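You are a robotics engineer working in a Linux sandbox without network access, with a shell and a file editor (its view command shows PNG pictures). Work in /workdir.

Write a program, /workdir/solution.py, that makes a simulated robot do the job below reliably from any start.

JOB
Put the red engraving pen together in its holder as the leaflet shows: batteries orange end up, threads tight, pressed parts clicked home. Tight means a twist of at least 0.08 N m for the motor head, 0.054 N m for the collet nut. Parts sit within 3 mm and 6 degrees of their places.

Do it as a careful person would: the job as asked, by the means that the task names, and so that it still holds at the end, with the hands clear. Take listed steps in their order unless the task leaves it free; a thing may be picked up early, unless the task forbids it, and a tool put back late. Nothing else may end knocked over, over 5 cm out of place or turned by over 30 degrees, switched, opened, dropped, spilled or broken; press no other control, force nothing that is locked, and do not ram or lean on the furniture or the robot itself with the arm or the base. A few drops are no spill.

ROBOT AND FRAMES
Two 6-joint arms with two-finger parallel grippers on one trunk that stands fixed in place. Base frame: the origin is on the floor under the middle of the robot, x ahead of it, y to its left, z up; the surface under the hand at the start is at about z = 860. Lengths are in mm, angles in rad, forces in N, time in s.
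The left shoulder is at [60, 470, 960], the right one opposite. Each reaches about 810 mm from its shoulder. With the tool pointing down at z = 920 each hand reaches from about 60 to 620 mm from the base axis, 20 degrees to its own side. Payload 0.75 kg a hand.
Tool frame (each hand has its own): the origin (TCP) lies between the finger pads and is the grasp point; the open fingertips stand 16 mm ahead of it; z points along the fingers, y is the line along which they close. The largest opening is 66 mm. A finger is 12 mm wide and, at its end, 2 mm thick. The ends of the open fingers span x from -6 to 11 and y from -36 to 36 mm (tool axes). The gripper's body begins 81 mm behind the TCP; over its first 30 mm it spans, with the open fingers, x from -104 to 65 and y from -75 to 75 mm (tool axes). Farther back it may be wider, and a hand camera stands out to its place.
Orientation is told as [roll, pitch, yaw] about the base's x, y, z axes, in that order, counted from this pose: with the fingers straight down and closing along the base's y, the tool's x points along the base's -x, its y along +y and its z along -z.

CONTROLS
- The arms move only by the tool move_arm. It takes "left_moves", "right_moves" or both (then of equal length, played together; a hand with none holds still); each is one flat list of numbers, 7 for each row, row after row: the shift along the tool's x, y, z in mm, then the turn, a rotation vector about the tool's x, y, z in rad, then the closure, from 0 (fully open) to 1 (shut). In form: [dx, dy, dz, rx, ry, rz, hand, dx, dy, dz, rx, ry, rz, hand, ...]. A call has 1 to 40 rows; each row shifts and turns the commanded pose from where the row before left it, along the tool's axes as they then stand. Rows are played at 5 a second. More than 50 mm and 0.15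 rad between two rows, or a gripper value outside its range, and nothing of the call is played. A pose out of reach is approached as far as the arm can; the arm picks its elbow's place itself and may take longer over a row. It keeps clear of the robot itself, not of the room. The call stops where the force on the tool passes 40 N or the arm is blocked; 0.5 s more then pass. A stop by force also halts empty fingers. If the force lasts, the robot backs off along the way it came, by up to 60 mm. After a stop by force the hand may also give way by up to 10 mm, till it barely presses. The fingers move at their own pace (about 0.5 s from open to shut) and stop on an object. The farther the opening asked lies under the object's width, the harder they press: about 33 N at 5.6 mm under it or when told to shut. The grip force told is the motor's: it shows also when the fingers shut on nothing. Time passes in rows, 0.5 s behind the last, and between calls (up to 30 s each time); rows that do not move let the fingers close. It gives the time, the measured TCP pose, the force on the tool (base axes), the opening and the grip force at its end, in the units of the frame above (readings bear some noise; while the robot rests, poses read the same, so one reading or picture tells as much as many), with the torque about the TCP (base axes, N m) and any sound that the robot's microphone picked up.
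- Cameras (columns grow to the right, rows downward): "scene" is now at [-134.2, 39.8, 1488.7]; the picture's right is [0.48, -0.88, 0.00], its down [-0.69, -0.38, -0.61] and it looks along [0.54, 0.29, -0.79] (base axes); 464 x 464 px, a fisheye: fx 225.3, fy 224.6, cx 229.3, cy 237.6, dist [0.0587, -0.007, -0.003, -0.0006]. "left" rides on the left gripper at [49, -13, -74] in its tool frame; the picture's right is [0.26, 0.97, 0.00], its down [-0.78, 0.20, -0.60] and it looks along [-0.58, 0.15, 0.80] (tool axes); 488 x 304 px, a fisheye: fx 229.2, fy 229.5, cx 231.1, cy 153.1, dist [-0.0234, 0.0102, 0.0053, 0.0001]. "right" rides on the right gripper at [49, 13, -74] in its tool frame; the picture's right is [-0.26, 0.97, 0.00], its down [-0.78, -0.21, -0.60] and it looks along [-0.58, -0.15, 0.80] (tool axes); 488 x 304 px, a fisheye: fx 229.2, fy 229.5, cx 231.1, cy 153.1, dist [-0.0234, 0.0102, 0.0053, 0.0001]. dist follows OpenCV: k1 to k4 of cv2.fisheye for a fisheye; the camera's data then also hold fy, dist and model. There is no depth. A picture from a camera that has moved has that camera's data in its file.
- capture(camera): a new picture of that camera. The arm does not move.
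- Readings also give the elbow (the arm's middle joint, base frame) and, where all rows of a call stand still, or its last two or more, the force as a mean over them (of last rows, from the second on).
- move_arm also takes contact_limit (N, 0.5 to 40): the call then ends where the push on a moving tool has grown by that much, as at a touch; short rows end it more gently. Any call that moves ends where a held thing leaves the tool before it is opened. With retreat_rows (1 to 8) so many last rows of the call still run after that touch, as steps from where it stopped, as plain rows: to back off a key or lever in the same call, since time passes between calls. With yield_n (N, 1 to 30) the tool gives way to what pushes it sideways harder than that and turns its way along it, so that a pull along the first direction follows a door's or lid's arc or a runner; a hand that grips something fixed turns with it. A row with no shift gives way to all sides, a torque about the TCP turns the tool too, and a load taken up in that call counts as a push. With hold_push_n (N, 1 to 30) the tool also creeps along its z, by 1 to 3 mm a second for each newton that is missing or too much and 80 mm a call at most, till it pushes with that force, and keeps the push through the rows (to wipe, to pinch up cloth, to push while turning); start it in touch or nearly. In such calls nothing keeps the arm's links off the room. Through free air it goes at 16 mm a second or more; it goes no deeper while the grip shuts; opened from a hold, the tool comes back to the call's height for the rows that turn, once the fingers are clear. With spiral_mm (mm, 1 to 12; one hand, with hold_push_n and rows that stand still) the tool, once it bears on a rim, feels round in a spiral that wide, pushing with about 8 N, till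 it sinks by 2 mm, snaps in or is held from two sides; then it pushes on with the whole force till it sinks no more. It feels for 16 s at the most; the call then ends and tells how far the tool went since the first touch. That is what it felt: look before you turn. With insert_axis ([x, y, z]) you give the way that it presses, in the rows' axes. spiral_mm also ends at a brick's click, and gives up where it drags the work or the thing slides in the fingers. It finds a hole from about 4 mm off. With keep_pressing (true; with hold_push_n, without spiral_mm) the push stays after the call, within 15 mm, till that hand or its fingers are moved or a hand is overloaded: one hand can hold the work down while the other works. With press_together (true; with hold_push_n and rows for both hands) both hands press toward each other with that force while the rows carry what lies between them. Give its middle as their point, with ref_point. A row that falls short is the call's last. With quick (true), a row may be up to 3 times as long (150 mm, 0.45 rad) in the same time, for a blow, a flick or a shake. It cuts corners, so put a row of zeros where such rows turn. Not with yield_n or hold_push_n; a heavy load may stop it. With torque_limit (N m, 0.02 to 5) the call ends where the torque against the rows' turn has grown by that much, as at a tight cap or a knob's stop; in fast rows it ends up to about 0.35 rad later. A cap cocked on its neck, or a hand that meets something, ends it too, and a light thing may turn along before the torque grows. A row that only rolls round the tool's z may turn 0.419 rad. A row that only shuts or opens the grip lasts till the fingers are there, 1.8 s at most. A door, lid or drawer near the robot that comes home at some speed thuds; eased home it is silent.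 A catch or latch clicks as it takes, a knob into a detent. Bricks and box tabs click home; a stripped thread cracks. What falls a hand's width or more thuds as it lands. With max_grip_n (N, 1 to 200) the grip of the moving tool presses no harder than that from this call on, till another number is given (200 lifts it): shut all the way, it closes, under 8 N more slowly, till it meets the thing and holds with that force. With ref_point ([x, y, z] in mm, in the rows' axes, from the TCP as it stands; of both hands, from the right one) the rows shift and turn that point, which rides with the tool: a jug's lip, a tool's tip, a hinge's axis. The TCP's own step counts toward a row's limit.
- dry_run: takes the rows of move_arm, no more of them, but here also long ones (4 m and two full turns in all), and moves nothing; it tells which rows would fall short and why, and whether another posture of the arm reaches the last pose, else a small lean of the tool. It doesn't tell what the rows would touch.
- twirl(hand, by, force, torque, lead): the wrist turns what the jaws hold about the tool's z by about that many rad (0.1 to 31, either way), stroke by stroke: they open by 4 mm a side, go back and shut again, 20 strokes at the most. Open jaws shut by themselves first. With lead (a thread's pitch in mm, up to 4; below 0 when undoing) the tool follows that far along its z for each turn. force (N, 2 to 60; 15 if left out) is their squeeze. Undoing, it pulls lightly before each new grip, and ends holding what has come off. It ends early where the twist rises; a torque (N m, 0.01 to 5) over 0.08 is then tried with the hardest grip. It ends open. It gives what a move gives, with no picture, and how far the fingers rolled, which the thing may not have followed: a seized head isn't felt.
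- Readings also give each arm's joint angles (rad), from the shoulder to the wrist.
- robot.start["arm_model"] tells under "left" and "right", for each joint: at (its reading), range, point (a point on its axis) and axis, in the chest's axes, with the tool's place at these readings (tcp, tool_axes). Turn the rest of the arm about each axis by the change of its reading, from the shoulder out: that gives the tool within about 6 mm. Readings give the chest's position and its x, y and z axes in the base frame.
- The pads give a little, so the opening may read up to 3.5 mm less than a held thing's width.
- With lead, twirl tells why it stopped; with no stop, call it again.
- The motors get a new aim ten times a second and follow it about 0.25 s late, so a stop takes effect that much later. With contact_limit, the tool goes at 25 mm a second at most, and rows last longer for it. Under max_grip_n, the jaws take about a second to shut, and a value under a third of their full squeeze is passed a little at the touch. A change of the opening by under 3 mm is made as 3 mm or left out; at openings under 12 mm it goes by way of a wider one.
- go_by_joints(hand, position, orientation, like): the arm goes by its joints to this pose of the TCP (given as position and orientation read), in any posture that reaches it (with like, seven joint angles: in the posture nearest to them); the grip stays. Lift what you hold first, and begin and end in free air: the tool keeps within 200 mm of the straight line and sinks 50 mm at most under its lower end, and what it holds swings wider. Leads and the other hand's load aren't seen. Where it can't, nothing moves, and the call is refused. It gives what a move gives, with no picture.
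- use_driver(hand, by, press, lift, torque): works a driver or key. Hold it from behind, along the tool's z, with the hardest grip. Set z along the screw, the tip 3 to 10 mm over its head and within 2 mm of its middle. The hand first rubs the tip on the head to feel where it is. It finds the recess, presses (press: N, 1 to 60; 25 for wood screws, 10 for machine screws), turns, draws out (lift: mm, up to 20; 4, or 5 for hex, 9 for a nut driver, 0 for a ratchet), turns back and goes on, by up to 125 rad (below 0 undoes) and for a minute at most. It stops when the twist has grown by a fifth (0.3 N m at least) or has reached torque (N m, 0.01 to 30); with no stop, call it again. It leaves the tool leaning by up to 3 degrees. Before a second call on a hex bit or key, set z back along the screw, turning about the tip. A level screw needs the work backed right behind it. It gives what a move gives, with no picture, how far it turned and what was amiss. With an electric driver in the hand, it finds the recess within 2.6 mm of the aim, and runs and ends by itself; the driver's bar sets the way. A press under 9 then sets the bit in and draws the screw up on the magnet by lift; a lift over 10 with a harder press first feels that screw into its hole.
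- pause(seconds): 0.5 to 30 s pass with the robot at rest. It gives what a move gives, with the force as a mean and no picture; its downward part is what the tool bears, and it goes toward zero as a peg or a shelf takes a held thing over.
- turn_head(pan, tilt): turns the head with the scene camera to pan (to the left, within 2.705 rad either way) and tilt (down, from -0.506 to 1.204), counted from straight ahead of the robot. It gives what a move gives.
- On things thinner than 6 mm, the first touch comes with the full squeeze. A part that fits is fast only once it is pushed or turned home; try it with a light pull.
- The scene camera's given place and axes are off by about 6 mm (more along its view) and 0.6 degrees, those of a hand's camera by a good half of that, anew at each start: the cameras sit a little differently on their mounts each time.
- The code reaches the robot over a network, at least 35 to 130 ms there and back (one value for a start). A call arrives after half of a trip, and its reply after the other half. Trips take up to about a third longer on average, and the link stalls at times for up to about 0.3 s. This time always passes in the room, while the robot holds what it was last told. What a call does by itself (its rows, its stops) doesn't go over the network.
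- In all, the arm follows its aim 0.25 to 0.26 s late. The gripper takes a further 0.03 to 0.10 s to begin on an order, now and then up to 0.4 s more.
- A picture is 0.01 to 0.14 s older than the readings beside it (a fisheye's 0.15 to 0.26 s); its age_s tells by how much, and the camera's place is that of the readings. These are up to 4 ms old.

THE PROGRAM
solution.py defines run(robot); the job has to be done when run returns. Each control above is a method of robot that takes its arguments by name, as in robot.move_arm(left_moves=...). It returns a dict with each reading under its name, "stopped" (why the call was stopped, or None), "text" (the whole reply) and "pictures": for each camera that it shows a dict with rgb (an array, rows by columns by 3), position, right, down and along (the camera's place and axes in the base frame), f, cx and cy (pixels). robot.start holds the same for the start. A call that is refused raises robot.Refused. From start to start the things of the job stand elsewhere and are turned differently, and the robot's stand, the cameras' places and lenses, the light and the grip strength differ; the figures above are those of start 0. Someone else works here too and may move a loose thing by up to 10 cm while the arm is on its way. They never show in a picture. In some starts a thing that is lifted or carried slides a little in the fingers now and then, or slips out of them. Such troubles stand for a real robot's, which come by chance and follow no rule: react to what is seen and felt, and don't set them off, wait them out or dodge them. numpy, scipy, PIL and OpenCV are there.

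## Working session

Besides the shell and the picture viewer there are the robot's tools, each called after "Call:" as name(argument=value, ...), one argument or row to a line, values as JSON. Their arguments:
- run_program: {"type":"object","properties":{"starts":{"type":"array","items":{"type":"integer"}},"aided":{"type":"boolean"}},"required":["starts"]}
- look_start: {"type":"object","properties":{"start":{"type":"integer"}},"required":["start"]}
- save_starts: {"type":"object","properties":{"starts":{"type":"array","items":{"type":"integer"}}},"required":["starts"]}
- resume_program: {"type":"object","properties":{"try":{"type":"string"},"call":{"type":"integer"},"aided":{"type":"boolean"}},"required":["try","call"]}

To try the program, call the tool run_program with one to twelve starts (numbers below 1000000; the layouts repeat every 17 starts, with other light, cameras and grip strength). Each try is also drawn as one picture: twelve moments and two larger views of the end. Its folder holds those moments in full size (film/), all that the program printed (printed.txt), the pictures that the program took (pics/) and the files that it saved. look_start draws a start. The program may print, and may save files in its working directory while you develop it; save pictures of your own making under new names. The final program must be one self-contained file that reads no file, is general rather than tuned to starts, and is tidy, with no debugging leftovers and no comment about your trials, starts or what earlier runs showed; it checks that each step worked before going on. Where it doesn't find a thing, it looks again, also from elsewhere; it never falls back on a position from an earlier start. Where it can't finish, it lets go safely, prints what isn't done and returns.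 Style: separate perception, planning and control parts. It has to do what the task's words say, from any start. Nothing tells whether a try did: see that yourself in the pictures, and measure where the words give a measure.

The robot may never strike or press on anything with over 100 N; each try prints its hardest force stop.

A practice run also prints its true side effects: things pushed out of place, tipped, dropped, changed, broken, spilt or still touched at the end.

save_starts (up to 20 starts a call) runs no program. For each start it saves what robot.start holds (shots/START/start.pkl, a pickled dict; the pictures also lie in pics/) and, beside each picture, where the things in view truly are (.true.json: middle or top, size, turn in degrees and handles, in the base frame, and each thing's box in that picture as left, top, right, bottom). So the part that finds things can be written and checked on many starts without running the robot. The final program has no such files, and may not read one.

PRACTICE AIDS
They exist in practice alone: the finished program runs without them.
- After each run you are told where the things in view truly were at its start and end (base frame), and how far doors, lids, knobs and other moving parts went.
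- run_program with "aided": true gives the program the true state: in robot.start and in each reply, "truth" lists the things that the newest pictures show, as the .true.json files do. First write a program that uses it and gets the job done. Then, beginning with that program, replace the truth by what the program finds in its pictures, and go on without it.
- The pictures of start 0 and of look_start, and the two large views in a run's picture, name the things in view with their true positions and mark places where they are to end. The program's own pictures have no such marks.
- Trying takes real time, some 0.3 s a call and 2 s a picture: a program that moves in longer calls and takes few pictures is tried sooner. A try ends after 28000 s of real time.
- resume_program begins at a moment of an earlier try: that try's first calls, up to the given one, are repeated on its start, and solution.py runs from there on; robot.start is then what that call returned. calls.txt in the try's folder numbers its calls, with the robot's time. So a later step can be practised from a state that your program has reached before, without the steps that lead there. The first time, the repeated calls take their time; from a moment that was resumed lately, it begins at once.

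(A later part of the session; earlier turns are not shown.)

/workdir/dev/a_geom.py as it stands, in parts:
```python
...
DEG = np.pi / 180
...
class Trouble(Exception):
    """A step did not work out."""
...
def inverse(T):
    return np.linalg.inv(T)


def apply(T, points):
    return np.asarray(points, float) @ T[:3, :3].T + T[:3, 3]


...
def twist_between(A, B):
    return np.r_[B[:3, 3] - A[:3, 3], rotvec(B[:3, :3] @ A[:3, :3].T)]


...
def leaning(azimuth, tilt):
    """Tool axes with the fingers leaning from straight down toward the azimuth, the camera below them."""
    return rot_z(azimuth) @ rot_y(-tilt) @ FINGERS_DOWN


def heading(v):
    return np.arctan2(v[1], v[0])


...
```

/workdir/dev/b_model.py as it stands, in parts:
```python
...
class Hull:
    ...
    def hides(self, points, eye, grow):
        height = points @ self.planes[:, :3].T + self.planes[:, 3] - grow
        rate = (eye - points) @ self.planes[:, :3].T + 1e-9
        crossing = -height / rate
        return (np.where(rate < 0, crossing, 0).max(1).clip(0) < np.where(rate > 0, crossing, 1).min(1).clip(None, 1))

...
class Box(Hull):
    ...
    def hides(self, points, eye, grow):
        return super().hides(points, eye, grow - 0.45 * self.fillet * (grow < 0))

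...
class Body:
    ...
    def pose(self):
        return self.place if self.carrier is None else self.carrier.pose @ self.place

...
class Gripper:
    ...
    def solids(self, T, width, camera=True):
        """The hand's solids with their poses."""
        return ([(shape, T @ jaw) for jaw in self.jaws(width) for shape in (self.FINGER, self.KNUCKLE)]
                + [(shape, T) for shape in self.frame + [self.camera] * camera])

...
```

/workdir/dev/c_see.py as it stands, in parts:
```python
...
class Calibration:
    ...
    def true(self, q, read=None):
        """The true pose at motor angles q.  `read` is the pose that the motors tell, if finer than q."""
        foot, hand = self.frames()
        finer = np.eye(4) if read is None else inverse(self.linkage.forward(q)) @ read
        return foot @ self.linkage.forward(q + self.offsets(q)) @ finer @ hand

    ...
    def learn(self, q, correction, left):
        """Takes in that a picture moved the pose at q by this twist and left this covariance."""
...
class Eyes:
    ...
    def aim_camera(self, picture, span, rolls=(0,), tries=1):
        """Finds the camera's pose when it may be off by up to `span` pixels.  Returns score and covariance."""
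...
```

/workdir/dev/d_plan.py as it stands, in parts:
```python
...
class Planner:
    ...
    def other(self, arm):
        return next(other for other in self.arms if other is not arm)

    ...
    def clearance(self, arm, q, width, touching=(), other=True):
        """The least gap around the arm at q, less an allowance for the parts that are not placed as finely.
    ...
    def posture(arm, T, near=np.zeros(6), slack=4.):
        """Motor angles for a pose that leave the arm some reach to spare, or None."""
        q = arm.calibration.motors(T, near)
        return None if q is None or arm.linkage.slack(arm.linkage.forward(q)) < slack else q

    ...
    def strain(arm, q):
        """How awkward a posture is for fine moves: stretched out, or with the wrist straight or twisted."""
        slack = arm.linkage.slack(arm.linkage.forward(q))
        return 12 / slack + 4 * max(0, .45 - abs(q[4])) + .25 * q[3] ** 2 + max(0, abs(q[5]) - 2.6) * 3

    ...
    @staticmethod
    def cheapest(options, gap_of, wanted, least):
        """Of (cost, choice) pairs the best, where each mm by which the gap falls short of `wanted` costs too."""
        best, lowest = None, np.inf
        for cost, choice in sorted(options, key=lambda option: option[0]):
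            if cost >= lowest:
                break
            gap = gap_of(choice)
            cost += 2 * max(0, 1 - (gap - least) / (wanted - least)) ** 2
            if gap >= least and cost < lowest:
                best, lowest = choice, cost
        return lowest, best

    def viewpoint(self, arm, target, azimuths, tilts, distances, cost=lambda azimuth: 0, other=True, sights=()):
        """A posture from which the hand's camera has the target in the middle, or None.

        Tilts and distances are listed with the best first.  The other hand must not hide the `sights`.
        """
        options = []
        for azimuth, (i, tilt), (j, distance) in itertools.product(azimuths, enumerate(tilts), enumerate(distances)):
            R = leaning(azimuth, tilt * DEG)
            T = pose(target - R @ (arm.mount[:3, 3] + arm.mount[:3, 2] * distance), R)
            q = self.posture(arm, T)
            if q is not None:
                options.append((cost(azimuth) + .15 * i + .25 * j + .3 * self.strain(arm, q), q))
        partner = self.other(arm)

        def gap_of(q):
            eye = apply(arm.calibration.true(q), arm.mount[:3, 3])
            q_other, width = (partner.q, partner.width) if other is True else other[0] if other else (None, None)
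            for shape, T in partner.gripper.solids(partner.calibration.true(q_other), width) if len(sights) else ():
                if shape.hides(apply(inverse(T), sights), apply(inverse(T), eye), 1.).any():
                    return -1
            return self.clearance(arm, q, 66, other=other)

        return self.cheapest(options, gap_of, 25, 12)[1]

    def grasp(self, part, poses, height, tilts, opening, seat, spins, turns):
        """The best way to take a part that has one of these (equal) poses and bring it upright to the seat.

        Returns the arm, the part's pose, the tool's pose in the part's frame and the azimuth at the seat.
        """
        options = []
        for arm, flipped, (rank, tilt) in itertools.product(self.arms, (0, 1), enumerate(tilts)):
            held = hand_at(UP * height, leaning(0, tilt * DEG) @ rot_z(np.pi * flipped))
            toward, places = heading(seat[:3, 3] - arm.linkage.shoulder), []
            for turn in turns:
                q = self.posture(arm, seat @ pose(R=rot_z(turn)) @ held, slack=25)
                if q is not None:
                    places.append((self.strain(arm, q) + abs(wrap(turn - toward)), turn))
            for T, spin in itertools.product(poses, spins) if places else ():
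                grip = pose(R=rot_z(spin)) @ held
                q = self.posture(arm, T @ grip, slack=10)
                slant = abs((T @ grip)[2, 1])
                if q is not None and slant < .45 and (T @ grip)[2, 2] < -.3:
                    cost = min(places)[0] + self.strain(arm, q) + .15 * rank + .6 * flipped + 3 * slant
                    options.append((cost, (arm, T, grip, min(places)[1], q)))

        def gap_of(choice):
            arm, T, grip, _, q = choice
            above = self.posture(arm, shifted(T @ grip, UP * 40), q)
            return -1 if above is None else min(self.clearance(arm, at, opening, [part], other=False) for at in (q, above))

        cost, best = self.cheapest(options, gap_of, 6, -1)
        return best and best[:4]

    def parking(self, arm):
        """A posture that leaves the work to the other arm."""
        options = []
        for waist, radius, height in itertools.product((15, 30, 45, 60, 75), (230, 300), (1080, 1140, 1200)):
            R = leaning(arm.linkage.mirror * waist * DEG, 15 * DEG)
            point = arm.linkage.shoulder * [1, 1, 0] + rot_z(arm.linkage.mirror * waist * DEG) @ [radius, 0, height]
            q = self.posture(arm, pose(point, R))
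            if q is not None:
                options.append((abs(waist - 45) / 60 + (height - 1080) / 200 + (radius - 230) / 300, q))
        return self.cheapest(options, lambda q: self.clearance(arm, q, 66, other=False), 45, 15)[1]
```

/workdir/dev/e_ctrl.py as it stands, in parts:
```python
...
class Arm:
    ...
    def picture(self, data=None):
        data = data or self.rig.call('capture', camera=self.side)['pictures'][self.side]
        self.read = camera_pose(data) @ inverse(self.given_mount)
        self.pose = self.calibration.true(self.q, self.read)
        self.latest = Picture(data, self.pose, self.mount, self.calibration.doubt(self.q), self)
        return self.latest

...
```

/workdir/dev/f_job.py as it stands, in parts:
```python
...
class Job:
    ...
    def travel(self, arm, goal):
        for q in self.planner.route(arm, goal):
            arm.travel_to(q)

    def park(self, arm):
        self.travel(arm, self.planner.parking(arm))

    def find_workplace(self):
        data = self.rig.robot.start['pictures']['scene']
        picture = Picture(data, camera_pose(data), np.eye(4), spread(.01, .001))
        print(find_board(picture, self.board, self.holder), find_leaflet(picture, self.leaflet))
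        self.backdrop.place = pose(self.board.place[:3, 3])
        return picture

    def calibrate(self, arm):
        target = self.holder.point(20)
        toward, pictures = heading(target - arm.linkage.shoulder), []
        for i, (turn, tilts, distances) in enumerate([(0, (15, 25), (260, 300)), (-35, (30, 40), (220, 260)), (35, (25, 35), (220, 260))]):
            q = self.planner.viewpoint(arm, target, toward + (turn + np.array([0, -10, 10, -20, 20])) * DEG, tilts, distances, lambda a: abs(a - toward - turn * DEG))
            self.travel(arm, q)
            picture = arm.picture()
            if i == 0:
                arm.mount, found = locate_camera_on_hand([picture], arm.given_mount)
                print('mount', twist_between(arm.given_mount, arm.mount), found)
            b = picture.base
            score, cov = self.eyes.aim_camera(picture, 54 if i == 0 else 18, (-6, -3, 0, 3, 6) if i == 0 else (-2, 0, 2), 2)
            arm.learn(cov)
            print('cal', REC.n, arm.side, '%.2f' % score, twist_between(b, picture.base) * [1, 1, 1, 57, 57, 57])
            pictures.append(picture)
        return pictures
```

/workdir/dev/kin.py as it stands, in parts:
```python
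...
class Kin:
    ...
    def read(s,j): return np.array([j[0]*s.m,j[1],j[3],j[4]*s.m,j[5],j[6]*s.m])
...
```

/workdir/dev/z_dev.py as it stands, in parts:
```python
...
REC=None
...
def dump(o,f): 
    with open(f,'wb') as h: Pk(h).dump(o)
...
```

```bash
cd /workdir && python - <<'E'
p='dev/d_plan.py'; s=open(p).read()
old=s[s.index('    def viewpoint('):s.index('    def grasp(')]
new='''    def viewpoint(self, arm, target, azimuth, tilt, distance, other=True, sights=()):
        """A posture from which the hand's camera has the target in the middle, as nearly as asked as there is room.

        The other hand must not hide the `sights`.
        """
        options = []
        for turn, lean, away in itertools.product(range(-70, 71, 10), range(5, 66, 10), (165, 190, 220, 260, 300)):
            R = leaning(azimuth + turn * DEG, lean * DEG)
            q = self.posture(arm, pose(target - R @ (arm.mount[:3, 3] + arm.mount[:3, 2] * away), R))
            if q is not None:
                options.append((abs(turn) / 50 + abs(lean - tilt) / 60 + 2 * abs(np.log(away / distance))
                                + .2 * self.strain(arm, q), q))
        partner = self.other(arm)

        def gap_of(q):
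            eye = apply(arm.calibration.true(q), arm.mount[:3, 3])
            q_other, width = (partner.q, partner.width) if other is True else other[0] if other else (None, None)
            for shape, T in partner.gripper.solids(partner.calibration.true(q_other), width) if len(sights) else ():
                if shape.hides(apply(inverse(T), sights), apply(inverse(T), eye), 1.).any():
                    return -1
            return self.clearance(arm, q, 66, other=other)

        return self.cheapest(options, gap_of, 25, 12, f'the {arm.side} hand has nowhere to look from')

'''
s=s.replace(old,new)
s=s.replace('''    def cheapest(options, gap_of, wanted, least):''','''    def cheapest(options, gap_of, wanted, least, complaint):''')
s=s.replace('''        return lowest, best

    def viewpoint''','''        if best is None:
            raise Trouble(complaint)
        return best

    def viewpoint''')
s=s.replace('''other=False), 45, 15)[1]''','''other=False), 45, 15,
                             f'the {arm.side} arm has nowhere to wait')''')
open(p,'w').write(s)
p='dev/f_job.py'; s=open(p).read()
s=s.replace('''[(0, (15, 25), (260, 300)), (-35, (30, 40), (220, 260)), (35, (25, 35), (220, 260))]''','''[(0, 15, 260), (-35, 35, 220), (35, 25, 220)]''')
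s=s.replace('''toward + (turn + np.array([0, -10, 10, -20, 20])) * DEG, tilts, distances, lambda a: abs(a - toward - turn * DEG))''','''toward + turn * DEG, tilts, distances)''')
open(p,'w').write(s)
E
cat > dev/x30.py <<'E'
def main(robot):
    J=Job(robot); L,R=J.arms; P=J.planner
    sc=J.find_workplace(); print(J.board.place[:3,3],J.leaflet.place[:3,3])
    J.park(R); pics=J.calibrate(L); J.park(L); pics+=J.calibrate(R)
    for a in (R,L):
        tgt=apply(J.board.pose,(0,-160,15)); toward=heading(tgt-a.linkage.shoulder)
        for turn,tilt,d in ((0,5,240),(-35,30,210)):
            q=P.viewpoint(a,tgt,toward+turn*DEG,tilt,d)
            J.travel(a,q); p=a.picture(); b=p.base; score,cov=J.eyes.aim_camera(p,16,(-2,0,2),1); a.learn(cov); pics.append(p)
            print('view',REC.n,a.side,'%.2f'%score,twist_between(b,p.base)*[1,1,1,57,57,57])
        if a is R: J.park(R)
    dump((J,pics,sc),'survey.pkl'); print('clock',REC.clock)
E
./mk x30
```

```text
(no output)
```

Call:
run_program(
  starts=[34,36,21,22,23,24,25,26],
)

```text
start 34: the program ran to its end; ended at 42 s after 26 calls; force stops 0; side effects: none; picture: runs/043_start34/film.png
truly, at the start (base frame, mm): battery barrel middle [383.0, 134.0, 917.0], turned -90.0 degrees; battery middle [383.0, 189.0, 891.0], turned -90.0 degrees; battery middle [328.0, 189.0, 891.0], turned -90.0 degrees; rubber grip sleeve middle [441.0, -130.0, 874.0], turned 178.0 degrees; motor head middle [380.0, -52.0, 902.0], turned -90.0 degrees; nose ring middle [275.0, 95.0, 873.0], turned -90.0 degrees; collet nut middle [271.0, 152.0, 877.0], turned -90.0 degrees; clear guard cap middle [248.0, -95.0, 879.0], turned -172.0 degrees; assembly holder middle [355.0, 40.0, 890.0], turned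 -90.0 degrees; pen parts board middle [335.0, 40.0, 872.0], turned -90.0 degrees; polishing cloth middle [335.0, 346.0, 861.0], its own corners [[236.0, 453.0, 861.0], [225.0, 259.0, 861.0], [422.0, 246.0, 862.0], [433.0, 440.0, 862.0]], 100% lying open; engraving pen leaflet middle [320.0, -372.0, 993.0], turned -91.0 degrees; heart stencil middle [530.0, -135.0, 860.0], turned -94.0 degrees; diamond stencil middle [535.0, 0.0, 860.0], turned -88.0 degrees; leaf stencil middle [530.0, 135.0, 860.0], turned -92.0 degrees; star stencil middle [535.0, -270.0, 860.0], turned -87.0 degrees
truly, at the end (base frame, mm): battery barrel middle [383.0, 134.0, 917.0], turned -90.0 degrees; rubber grip sleeve middle [441.0, -130.0, 874.0], turned 178.0 degrees; motor head middle [380.0, -52.0, 902.0], turned -90.0 degrees; nose ring middle [275.0, 95.0, 873.0], turned -90.0 degrees; yellow-banded burr middle [295.0, -52.0, 893.0], turned -90.0 degrees; clear guard cap middle [248.0, -95.0, 879.0], turned -172.0 degrees; assembly holder middle [355.0, 40.0, 890.0], turned -90.0 degrees; pen parts board middle [335.0, 40.0, 872.0], turned -90.0 degrees; engraving pen leaflet middle [320.0, -372.0, 993.0], turned -91.0 degrees; diamond stencil middle [535.0, 0.0, 860.0], turned -88.0 degrees; heart stencil middle [530.0, -135.0, 860.0], turned -94.0 degrees; leaf stencil middle [530.0, 135.0, 860.0], turned -92.0 degrees; top left drawer unit drawer middle [453.0, 135.0, 744.0], slid to 0.0 (shut 0.0, open 475.0); star stencil middle [535.0, -270.0, 860.0], turned -87.0 degrees; air plant middle [691.0, -1.0, 1011.0], turned -90.0 degrees; polishing cloth middle [335.0, 346.0, 861.0], its own corners [[236.0, 453.0, 861.0], [225.0, 259.0, 861.0], [422.0, 246.0, 862.0], [433.0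, 440.0, 862.0]], 100% lying open
truly, parts that move: top left drawer unit drawer slides from 0 (shut) to 475 (open) mm: 0 at the start, 0 to 0 on the way, 0 at the end

start 36: the program ran to its end; ended at 37 s after 24 calls; force stops 0; side effects: none; picture: runs/043_start36/film.png
truly, at the start (base frame, mm): battery barrel middle [383.0, 84.0, 917.0], turned -90.0 degrees; battery middle [383.0, 139.0, 891.0], turned -90.0 degrees; battery middle [328.0, 139.0, 891.0], turned -90.0 degrees; rubber grip sleeve middle [358.0, -163.0, 883.0], turned 168.0 degrees; motor head middle [380.0, -102.0, 902.0], turned -90.0 degrees; nose ring middle [275.0, 45.0, 873.0], turned -90.0 degrees; yellow-banded burr middle [295.0, -102.0, 893.0], turned -90.0 degrees; collet nut middle [271.0, 102.0, 877.0], turned -90.0 degrees; clear guard cap middle [214.0, -155.0, 870.0], turned -163.0 degrees; pen parts board middle [335.0, -10.0, 872.0], turned -90.0 degrees; assembly holder middle [355.0, -10.0, 890.0], turned -90.0 degrees; polishing cloth middle [335.0, 296.0, 861.0], its own corners [[236.0, 403.0, 861.0], [225.0, 209.0, 861.0], [422.0, 196.0, 862.0], [433.0, 390.0, 862.0]], 100% lying open; engraving pen leaflet middle [343.0, -415.0, 993.0], turned -89.0 degrees; leaf stencil middle [530.0, 85.0, 860.0], turned -92.0 degrees; heart stencil middle [530.0, -185.0, 860.0], turned -94.0 degrees; diamond stencil middle [535.0, -50.0, 860.0], turned -88.0 degrees
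truly, at the end (base frame, mm): battery barrel middle [383.0, 84.0, 917.0], turned -90.0 degrees; rubber grip sleeve middle [358.0, -163.0, 883.0], turned 168.0 degrees; motor head middle [380.0, -102.0, 902.0], turned -90.0 degrees; nose ring middle [275.0, 45.0, 873.0], turned -90.0 degrees; yellow-banded burr middle [295.0, -102.0, 893.0], turned -90.0 degrees; clear guard cap middle [214.0, -155.0, 870.0], turned -163.0 degrees; assembly holder middle [355.0, -10.0, 890.0], turned -90.0 degrees; pen parts board middle [335.0, -10.0, 872.0], turned -90.0 degrees; engraving pen leaflet middle [343.0, -415.0, 993.0], turned -89.0 degrees; diamond stencil middle [535.0, -50.0, 860.0], turned -88.0 degrees; heart stencil middle [530.0, -185.0, 860.0], turned -94.0 degrees; leaf stencil middle [530.0, 85.0, 860.0], turned -92.0 degrees; top left drawer unit drawer middle [453.0, 85.0, 744.0], slid to 0.0 (shut 0.0, open 475.0); star stencil middle [535.0, -320.0, 860.0], turned -87.0 degrees; polishing cloth middle [335.0, 296.0, 861.0], its own corners [[236.0, 403.0, 861.0], [225.0, 209.0, 861.0], [422.0, 196.0, 862.0], [433.0, 390.0, 862.0]], 100% lying open; air plant middle [691.0, -51.0, 1011.0], turned -90.0 degrees
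truly, parts that move: top left drawer unit drawer slides from 0 (shut) to 475 (open) mm: 0 at the start, 0 to 0 on the way, 0 at the end

start 21: the program ran to its end; ended at 36 s after 24 calls; force stops 0; side effects: none; picture: runs/043_start21/film.png
truly, at the start (base frame, mm): battery barrel middle [383.0, 34.0, 917.0], turned -90.0 degrees; battery middle [383.0, 89.0, 891.0], turned -90.0 degrees; battery middle [328.0, 89.0, 891.0], turned -90.0 degrees; rubber grip sleeve middle [454.0, -198.0, 874.0], turned 161.0 degrees; motor head middle [380.0, -152.0, 902.0], turned -90.0 degrees; nose ring middle [275.0, -5.0, 873.0], turned -90.0 degrees; yellow-banded burr middle [295.0, -152.0, 893.0], turned -90.0 degrees; collet nut middle [271.0, 52.0, 877.0], turned -90.0 degrees; clear guard cap middle [205.0, -236.0, 869.0], turned 58.0 degrees; assembly holder middle [355.0, -60.0, 890.0], turned -90.0 degrees; pen parts board middle [335.0, -60.0, 872.0], turned -90.0 degrees; polishing cloth middle [335.0, 246.0, 861.0], its own corners [[236.0, 353.0, 861.0], [225.0, 159.0, 861.0], [422.0, 146.0, 862.0], [433.0, 340.0, 862.0]], 100% lying open; leaf stencil middle [530.0, 35.0, 860.0], turned -92.0 degrees; engraving pen leaflet middle [335.0, -470.0, 993.0], turned -93.0 degrees; heart stencil middle [530.0, -235.0, 860.0], turned -94.0 degrees; diamond stencil middle [535.0, -100.0, 860.0], turned -88.0 degrees
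truly, at the end (base frame, mm): battery barrel middle [383.0, 34.0, 917.0], turned -90.0 degrees; rubber grip sleeve middle [454.0, -198.0, 874.0], turned 161.0 degrees; motor head middle [380.0, -152.0, 902.0], turned -90.0 degrees; nose ring middle [275.0, -5.0, 873.0], turned -90.0 degrees; yellow-banded burr middle [295.0, -152.0, 893.0], turned -90.0 degrees; clear guard cap middle [205.0, -236.0, 869.0], turned 58.0 degrees; assembly holder middle [355.0, -60.0, 890.0], turned -90.0 degrees; pen parts board middle [335.0, -60.0, 872.0], turned -90.0 degrees; diamond stencil middle [535.0, -100.0, 860.0], turned -88.0 degrees; engraving pen leaflet middle [335.0, -470.0, 993.0], turned -93.0 degrees; heart stencil middle [530.0, -235.0, 860.0], turned -94.0 degrees; leaf stencil middle [530.0, 35.0, 860.0], turned -92.0 degrees; top left drawer unit drawer middle [453.0, 35.0, 744.0], slid to 0.0 (shut 0.0, open 475.0); star stencil middle [535.0, -370.0, 860.0], turned -87.0 degrees; polishing cloth middle [335.0, 246.0, 861.0], its own corners [[236.0, 353.0, 861.0], [225.0, 159.0, 861.0], [422.0, 146.0, 862.0], [433.0, 340.0, 862.0]], 100% lying open; air plant middle [691.0, -101.0, 1011.0], turned -90.0 degrees
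truly, parts that move: top left drawer unit drawer slides from 0 (shut) to 475 (open) mm: 0 at the start, 0 to 0 on the way, 0 at the end

start 22: the program ran to its end; ended at 39 s after 27 calls; force stops 0; side effects: none; picture: runs/043_start22/film.png
truly, at the start (base frame, mm): battery barrel middle [483.0, -16.0, 917.0], turned -90.0 degrees; battery middle [483.0, 39.0, 891.0], turned -90.0 degrees; battery middle [428.0, 39.0, 891.0], turned -90.0 degrees; rubber grip sleeve middle [459.0, -286.0, 883.0], turned 96.0 degrees; motor head middle [480.0, -202.0, 902.0], turned -90.0 degrees; nose ring middle [375.0, -55.0, 873.0], turned -90.0 degrees; collet nut middle [371.0, 2.0, 877.0], turned -90.0 degrees; clear guard cap middle [372.0, -244.0, 879.0], turned 178.0 degrees; engraving pen leaflet middle [443.0, -559.0, 993.0], turned -91.0 degrees; pen parts board middle [435.0, -110.0, 872.0], turned -90.0 degrees; assembly holder middle [455.0, -110.0, 890.0], turned -90.0 degrees; polishing cloth middle [435.0, 196.0, 861.0], its own corners [[336.0, 303.0, 861.0], [325.0, 109.0, 861.0], [522.0, 96.0, 862.0], [533.0, 290.0, 862.0]], 100% lying open; heart stencil middle [630.0, -285.0, 860.0], turned -94.0 degrees; star stencil middle [635.0, -420.0, 860.0], turned -87.0 degrees; diamond stencil middle [635.0, -150.0, 860.0], turned -88.0 degrees; leaf stencil middle [630.0, -15.0, 860.0], turned -92.0 degrees
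truly, at the end (base frame, mm): battery barrel middle [483.0, -16.0, 917.0], turned -90.0 degrees; rubber grip sleeve middle [459.0, -286.0, 883.0], turned 96.0 degrees; motor head middle [480.0, -202.0, 902.0], turned -90.0 degrees; nose ring middle [375.0, -55.0, 873.0], turned -90.0 degrees; yellow-banded burr middle [395.0, -202.0, 893.0], turned -90.0 degrees; clear guard cap middle [372.0, -244.0, 879.0], turned 178.0 degrees; assembly holder middle [455.0, -110.0, 890.0], turned -90.0 degrees; pen parts board middle [435.0, -110.0, 872.0], turned -90.0 degrees; diamond stencil middle [635.0, -150.0, 860.0], turned -88.0 degrees; top left drawer unit drawer middle [553.0, -15.0, 744.0], slid to 0.0 (shut 0.0, open 475.0); leaf stencil middle [630.0, -15.0, 860.0], turned -92.0 degrees; heart stencil middle [630.0, -285.0, 860.0], turned -94.0 degrees; polishing cloth middle [435.0, 196.0, 861.0], its own corners [[336.0, 303.0, 861.0], [325.0, 109.0, 861.0], [522.0, 96.0, 862.0], [533.0, 290.0, 862.0]], 100% lying open; engraving pen leaflet middle [443.0, -559.0, 993.0], turned -91.0 degrees; second left drawer unit drawer middle [553.0, -15.0, 608.0], slid to 0.0 (shut 0.0, open 475.0); silver polish tin lid middle [605.0, 200.0, 879.0], turned -90.0 degrees
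truly, parts that move: top left drawer unit drawer slides from 0 (shut) to 475 (open) mm: 0 at the start, 0 to 0 on the way, 0 at the end; second left drawer unit drawer slides from 0 (shut) to 475 (open) mm: 0 at the start, 0 to 0 on the way, 0 at the end

start 23: the program ran to its end; ended at 39 s after 26 calls; force stops 0; side effects: none; picture: runs/043_start23/film.png
truly, at the start (base frame, mm): battery barrel middle [383.0, 34.0, 917.0], turned -90.0 degrees; battery middle [383.0, 89.0, 891.0], turned -90.0 degrees; battery middle [328.0, 89.0, 891.0], turned -90.0 degrees; rubber grip sleeve middle [338.0, -229.0, 883.0], turned 145.0 degrees; motor head middle [380.0, -152.0, 902.0], turned -90.0 degrees; nose ring middle [275.0, -5.0, 873.0], turned -90.0 degrees; yellow-banded burr middle [295.0, -152.0, 893.0], turned -90.0 degrees; collet nut middle [271.0, 52.0, 877.0], turned -90.0 degrees; clear guard cap middle [223.0, -217.0, 870.0], turned 92.0 degrees; assembly holder middle [355.0, -60.0, 890.0], turned -90.0 degrees; pen parts board middle [335.0, -60.0, 872.0], turned -90.0 degrees; heart stencil middle [530.0, -235.0, 860.0], turned -94.0 degrees; engraving pen leaflet middle [324.0, -505.0, 993.0], turned -91.0 degrees; polishing cloth middle [335.0, 246.0, 861.0], its own corners [[236.0, 353.0, 861.0], [225.0, 159.0, 861.0], [422.0, 146.0, 862.0], [433.0, 340.0, 862.0]], 100% lying open; star stencil middle [535.0, -370.0, 860.0], turned -87.0 degrees; diamond stencil middle [535.0, -100.0, 860.0], turned -88.0 degrees
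truly, at the end (base frame, mm): battery barrel middle [383.0, 34.0, 917.0], turned -90.0 degrees; rubber grip sleeve middle [338.0, -229.0, 883.0], turned 145.0 degrees; motor head middle [380.0, -152.0, 902.0], turned -90.0 degrees; nose ring middle [275.0, -5.0, 873.0], turned -90.0 degrees; yellow-banded burr middle [295.0, -152.0, 893.0], turned -90.0 degrees; clear guard cap middle [223.0, -217.0, 870.0], turned 92.0 degrees; assembly holder middle [355.0, -60.0, 890.0], turned -90.0 degrees; pen parts board middle [335.0, -60.0, 872.0], turned -90.0 degrees; diamond stencil middle [535.0, -100.0, 860.0], turned -88.0 degrees; leaf stencil middle [530.0, 35.0, 860.0], turned -92.0 degrees; heart stencil middle [530.0, -235.0, 860.0], turned -94.0 degrees; top left drawer unit drawer middle [453.0, 35.0, 744.0], slid to 0.0 (shut 0.0, open 475.0); engraving pen leaflet middle [324.0, -505.0, 993.0], turned -91.0 degrees; polishing cloth middle [335.0, 246.0, 861.0], its own corners [[236.0, 353.0, 861.0], [225.0, 159.0, 861.0], [422.0, 146.0, 862.0], [433.0, 340.0, 862.0]], 100% lying open; air plant middle [691.0, -101.0, 1011.0], turned -90.0 degrees; star stencil middle [535.0, -370.0, 860.0], turned -87.0 degrees
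truly, parts that move: top left drawer unit drawer slides from 0 (shut) to 475 (open) mm: 0 at the start, 0 to 0 on the way, 0 at the end

start 24: the program ran to its end; ended at 36 s after 25 calls; force stops 0; side effects: none; picture: runs/043_start24/film.png
truly, at the start (base frame, mm): battery barrel middle [433.0, 134.0, 917.0], turned -90.0 degrees; battery middle [433.0, 189.0, 891.0], turned -90.0 degrees; battery middle [378.0, 189.0, 891.0], turned -90.0 degrees; rubber grip sleeve middle [430.0, -113.0, 883.0], turned -90.0 degrees; motor head middle [430.0, -52.0, 902.0], turned -90.0 degrees; nose ring middle [325.0, 95.0, 873.0], turned -90.0 degrees; collet nut middle [321.0, 152.0, 877.0], turned -90.0 degrees; clear guard cap middle [268.0, -131.0, 870.0], turned 79.0 degrees; pen parts board middle [385.0, 40.0, 872.0], turned -90.0 degrees; assembly holder middle [405.0, 40.0, 890.0], turned -90.0 degrees; polishing cloth middle [385.0, 346.0, 861.0], its own corners [[286.0, 453.0, 861.0], [275.0, 259.0, 861.0], [472.0, 246.0, 862.0], [483.0, 440.0, 862.0]], 100% lying open; engraving pen leaflet middle [397.0, -396.0, 993.0], turned -88.0 degrees; heart stencil middle [580.0, -135.0, 860.0], turned -94.0 degrees; leaf stencil middle [580.0, 135.0, 860.0], turned -92.0 degrees; diamond stencil middle [585.0, 0.0, 860.0], turned -88.0 degrees; top left drawer unit drawer middle [503.0, 135.0, 744.0], slid to 0.0 (shut 0.0, open 475.0)
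truly, at the end (base frame, mm): battery barrel middle [433.0, 134.0, 917.0], turned -90.0 degrees; rubber grip sleeve middle [430.0, -113.0, 883.0], turned -90.0 degrees; motor head middle [430.0, -52.0, 902.0], turned -90.0 degrees; nose ring middle [325.0, 95.0, 873.0], turned -90.0 degrees; yellow-banded burr middle [345.0, -52.0, 893.0], turned -90.0 degrees; clear guard cap middle [268.0, -131.0, 870.0], turned 79.0 degrees; assembly holder middle [405.0, 40.0, 890.0], turned -90.0 degrees; pen parts board middle [385.0, 40.0, 872.0], turned -90.0 degrees; diamond stencil middle [585.0, 0.0, 860.0], turned -88.0 degrees; engraving pen leaflet middle [397.0, -396.0, 993.0], turned -88.0 degrees; heart stencil middle [580.0, -135.0, 860.0], turned -94.0 degrees; leaf stencil middle [580.0, 135.0, 860.0], turned -92.0 degrees; top left drawer unit drawer middle [503.0, 135.0, 744.0], slid to 0.0 (shut 0.0, open 475.0); star stencil middle [585.0, -270.0, 860.0], turned -87.0 degrees; polishing cloth middle [385.0, 346.0, 861.0], its own corners [[286.0, 453.0, 861.0], [275.0, 259.0, 861.0], [472.0, 246.0, 862.0], [483.0, 440.0, 862.0]], 100% lying open; air plant middle [741.0, -1.0, 1011.0], turned -90.0 degrees
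truly, parts that move: top left drawer unit drawer slides from 0 (shut) to 475 (open) mm: 0 at the start, 0 to 0 on the way, 0 at the end

start 25: the program ran to its end; ended at 39 s after 27 calls; force stops 0; side effects: none; picture: runs/043_start25/film.png
truly, at the start (base frame, mm): battery barrel middle [483.0, 34.0, 917.0], turned -90.0 degrees; battery middle [483.0, 89.0, 891.0], turned -90.0 degrees; battery middle [428.0, 89.0, 891.0], turned -90.0 degrees; rubber grip sleeve middle [403.0, -260.0, 873.0], turned 178.0 degrees; motor head middle [480.0, -152.0, 902.0], turned -90.0 degrees; nose ring middle [375.0, -5.0, 873.0], turned -90.0 degrees; collet nut middle [371.0, 52.0, 877.0], turned -90.0 degrees; clear guard cap middle [325.0, -193.0, 874.0], turned -140.0 degrees; pen parts board middle [435.0, -60.0, 872.0], turned -90.0 degrees; assembly holder middle [455.0, -60.0, 890.0], turned -90.0 degrees; polishing cloth middle [435.0, 246.0, 861.0], its own corners [[336.0, 353.0, 861.0], [325.0, 159.0, 861.0], [522.0, 146.0, 862.0], [533.0, 340.0, 862.0]], 100% lying open; engraving pen leaflet middle [448.0, -496.0, 993.0], turned -90.0 degrees; heart stencil middle [630.0, -235.0, 860.0], turned -94.0 degrees; diamond stencil middle [635.0, -100.0, 860.0], turned -88.0 degrees; leaf stencil middle [630.0, 35.0, 860.0], turned -92.0 degrees; silver polish tin lid middle [605.0, 250.0, 879.0], turned -90.0 degrees
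truly, at the end (base frame, mm): battery barrel middle [483.0, 34.0, 917.0], turned -90.0 degrees; battery middle [428.0, 89.0, 891.0], turned -90.0 degrees; rubber grip sleeve middle [403.0, -260.0, 873.0], turned 178.0 degrees; motor head middle [480.0, -152.0, 902.0], turned -90.0 degrees; nose ring middle [375.0, -5.0, 873.0], turned -90.0 degrees; yellow-banded burr middle [395.0, -152.0, 893.0], turned -90.0 degrees; clear guard cap middle [325.0, -193.0, 874.0], turned -140.0 degrees; pen parts board middle [435.0, -60.0, 872.0], turned -90.0 degrees; assembly holder middle [455.0, -60.0, 890.0], turned -90.0 degrees; diamond stencil middle [635.0, -100.0, 860.0], turned -88.0 degrees; top left drawer unit drawer middle [553.0, 35.0, 744.0], slid to 0.0 (shut 0.0, open 475.0); leaf stencil middle [630.0, 35.0, 860.0], turned -92.0 degrees; engraving pen leaflet middle [448.0, -496.0, 993.0], turned -90.0 degrees; heart stencil middle [630.0, -235.0, 860.0], turned -94.0 degrees; polishing cloth middle [435.0, 246.0, 861.0], its own corners [[336.0, 353.0, 861.0], [325.0, 159.0, 861.0], [522.0, 146.0, 862.0], [533.0, 340.0, 862.0]], 100% lying open; second left drawer unit drawer middle [553.0, 35.0, 608.0], slid to 0.0 (shut 0.0, open 475.0)
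truly, parts that move: top left drawer unit drawer slides from 0 (shut) to 475 (open) mm: 0 at the start, 0 to 0 on the way, 0 at the end; second left drawer unit drawer slides from 0 (shut) to 475 (open) mm: 0 at the start, 0 to 0 on the way, 0 at the end

start 26: the program ran to its end; ended at 37 s after 25 calls; force stops 0; side effects: none; picture: runs/043_start26/film.png
truly, at the start (base frame, mm): battery barrel middle [433.0, 34.0, 917.0], turned -90.0 degrees; battery middle [433.0, 89.0, 891.0], turned -90.0 degrees; battery middle [378.0, 89.0, 891.0], turned -90.0 degrees; rubber grip sleeve middle [355.0, -260.0, 872.0], turned 2.0 degrees; motor head middle [430.0, -152.0, 902.0], turned -90.0 degrees; nose ring middle [325.0, -5.0, 873.0], turned -90.0 degrees; yellow-banded burr middle [345.0, -152.0, 893.0], turned -90.0 degrees; collet nut middle [321.0, 52.0, 877.0], turned -90.0 degrees; clear guard cap middle [307.0, -208.0, 878.0], turned -94.0 degrees; pen parts board middle [385.0, -60.0, 872.0], turned -90.0 degrees; assembly holder middle [405.0, -60.0, 890.0], turned -90.0 degrees; polishing cloth middle [385.0, 246.0, 861.0], its own corners [[286.0, 353.0, 861.0], [275.0, 159.0, 861.0], [472.0, 146.0, 862.0], [483.0, 340.0, 862.0]], 100% lying open; leaf stencil middle [580.0, 35.0, 860.0], turned -92.0 degrees; engraving pen leaflet middle [382.0, -516.0, 993.0], turned -85.0 degrees; heart stencil middle [580.0, -235.0, 860.0], turned -94.0 degrees; silver polish tin lid middle [555.0, 250.0, 879.0], turned -90.0 degrees
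truly, at the end (base frame, mm): battery barrel middle [433.0, 34.0, 917.0], turned -90.0 degrees; rubber grip sleeve middle [355.0, -260.0, 872.0], turned 2.0 degrees; motor head middle [430.0, -152.0, 902.0], turned -90.0 degrees; yellow-banded burr middle [345.0, -152.0, 893.0], turned -90.0 degrees; clear guard cap middle [307.0, -208.0, 878.0], turned -94.0 degrees; assembly holder middle [405.0, -60.0, 890.0], turned -90.0 degrees; pen parts board middle [385.0, -60.0, 872.0], turned -90.0 degrees; diamond stencil middle [585.0, -100.0, 860.0], turned -88.0 degrees; heart stencil middle [580.0, -235.0, 860.0], turned -94.0 degrees; leaf stencil middle [580.0, 35.0, 860.0], turned -92.0 degrees; top left drawer unit drawer middle [503.0, 35.0, 744.0], slid to 0.0 (shut 0.0, open 475.0); engraving pen leaflet middle [382.0, -516.0, 993.0], turned -85.0 degrees; star stencil middle [585.0, -370.0, 860.0], turned -87.0 degrees; polishing cloth middle [385.0, 246.0, 861.0], its own corners [[286.0, 353.0, 861.0], [275.0, 159.0, 861.0], [472.0, 146.0, 862.0], [483.0, 340.0, 862.0]], 100% lying open; air plant middle [741.0, -101.0, 1011.0], turned -90.0 degrees; second left drawer unit drawer middle [503.0, 35.0, 608.0], slid to 0.0 (shut 0.0, open 475.0)
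truly, parts that move: top left drawer unit drawer slides from 0 (shut) to 475 (open) mm: 0 at the start, 0 to 0 on the way, 0 at the end; second left drawer unit drawer slides from 0 (shut) to 475 (open) mm: 0 at the start, 0 to 0 on the way, 0 at the end
```

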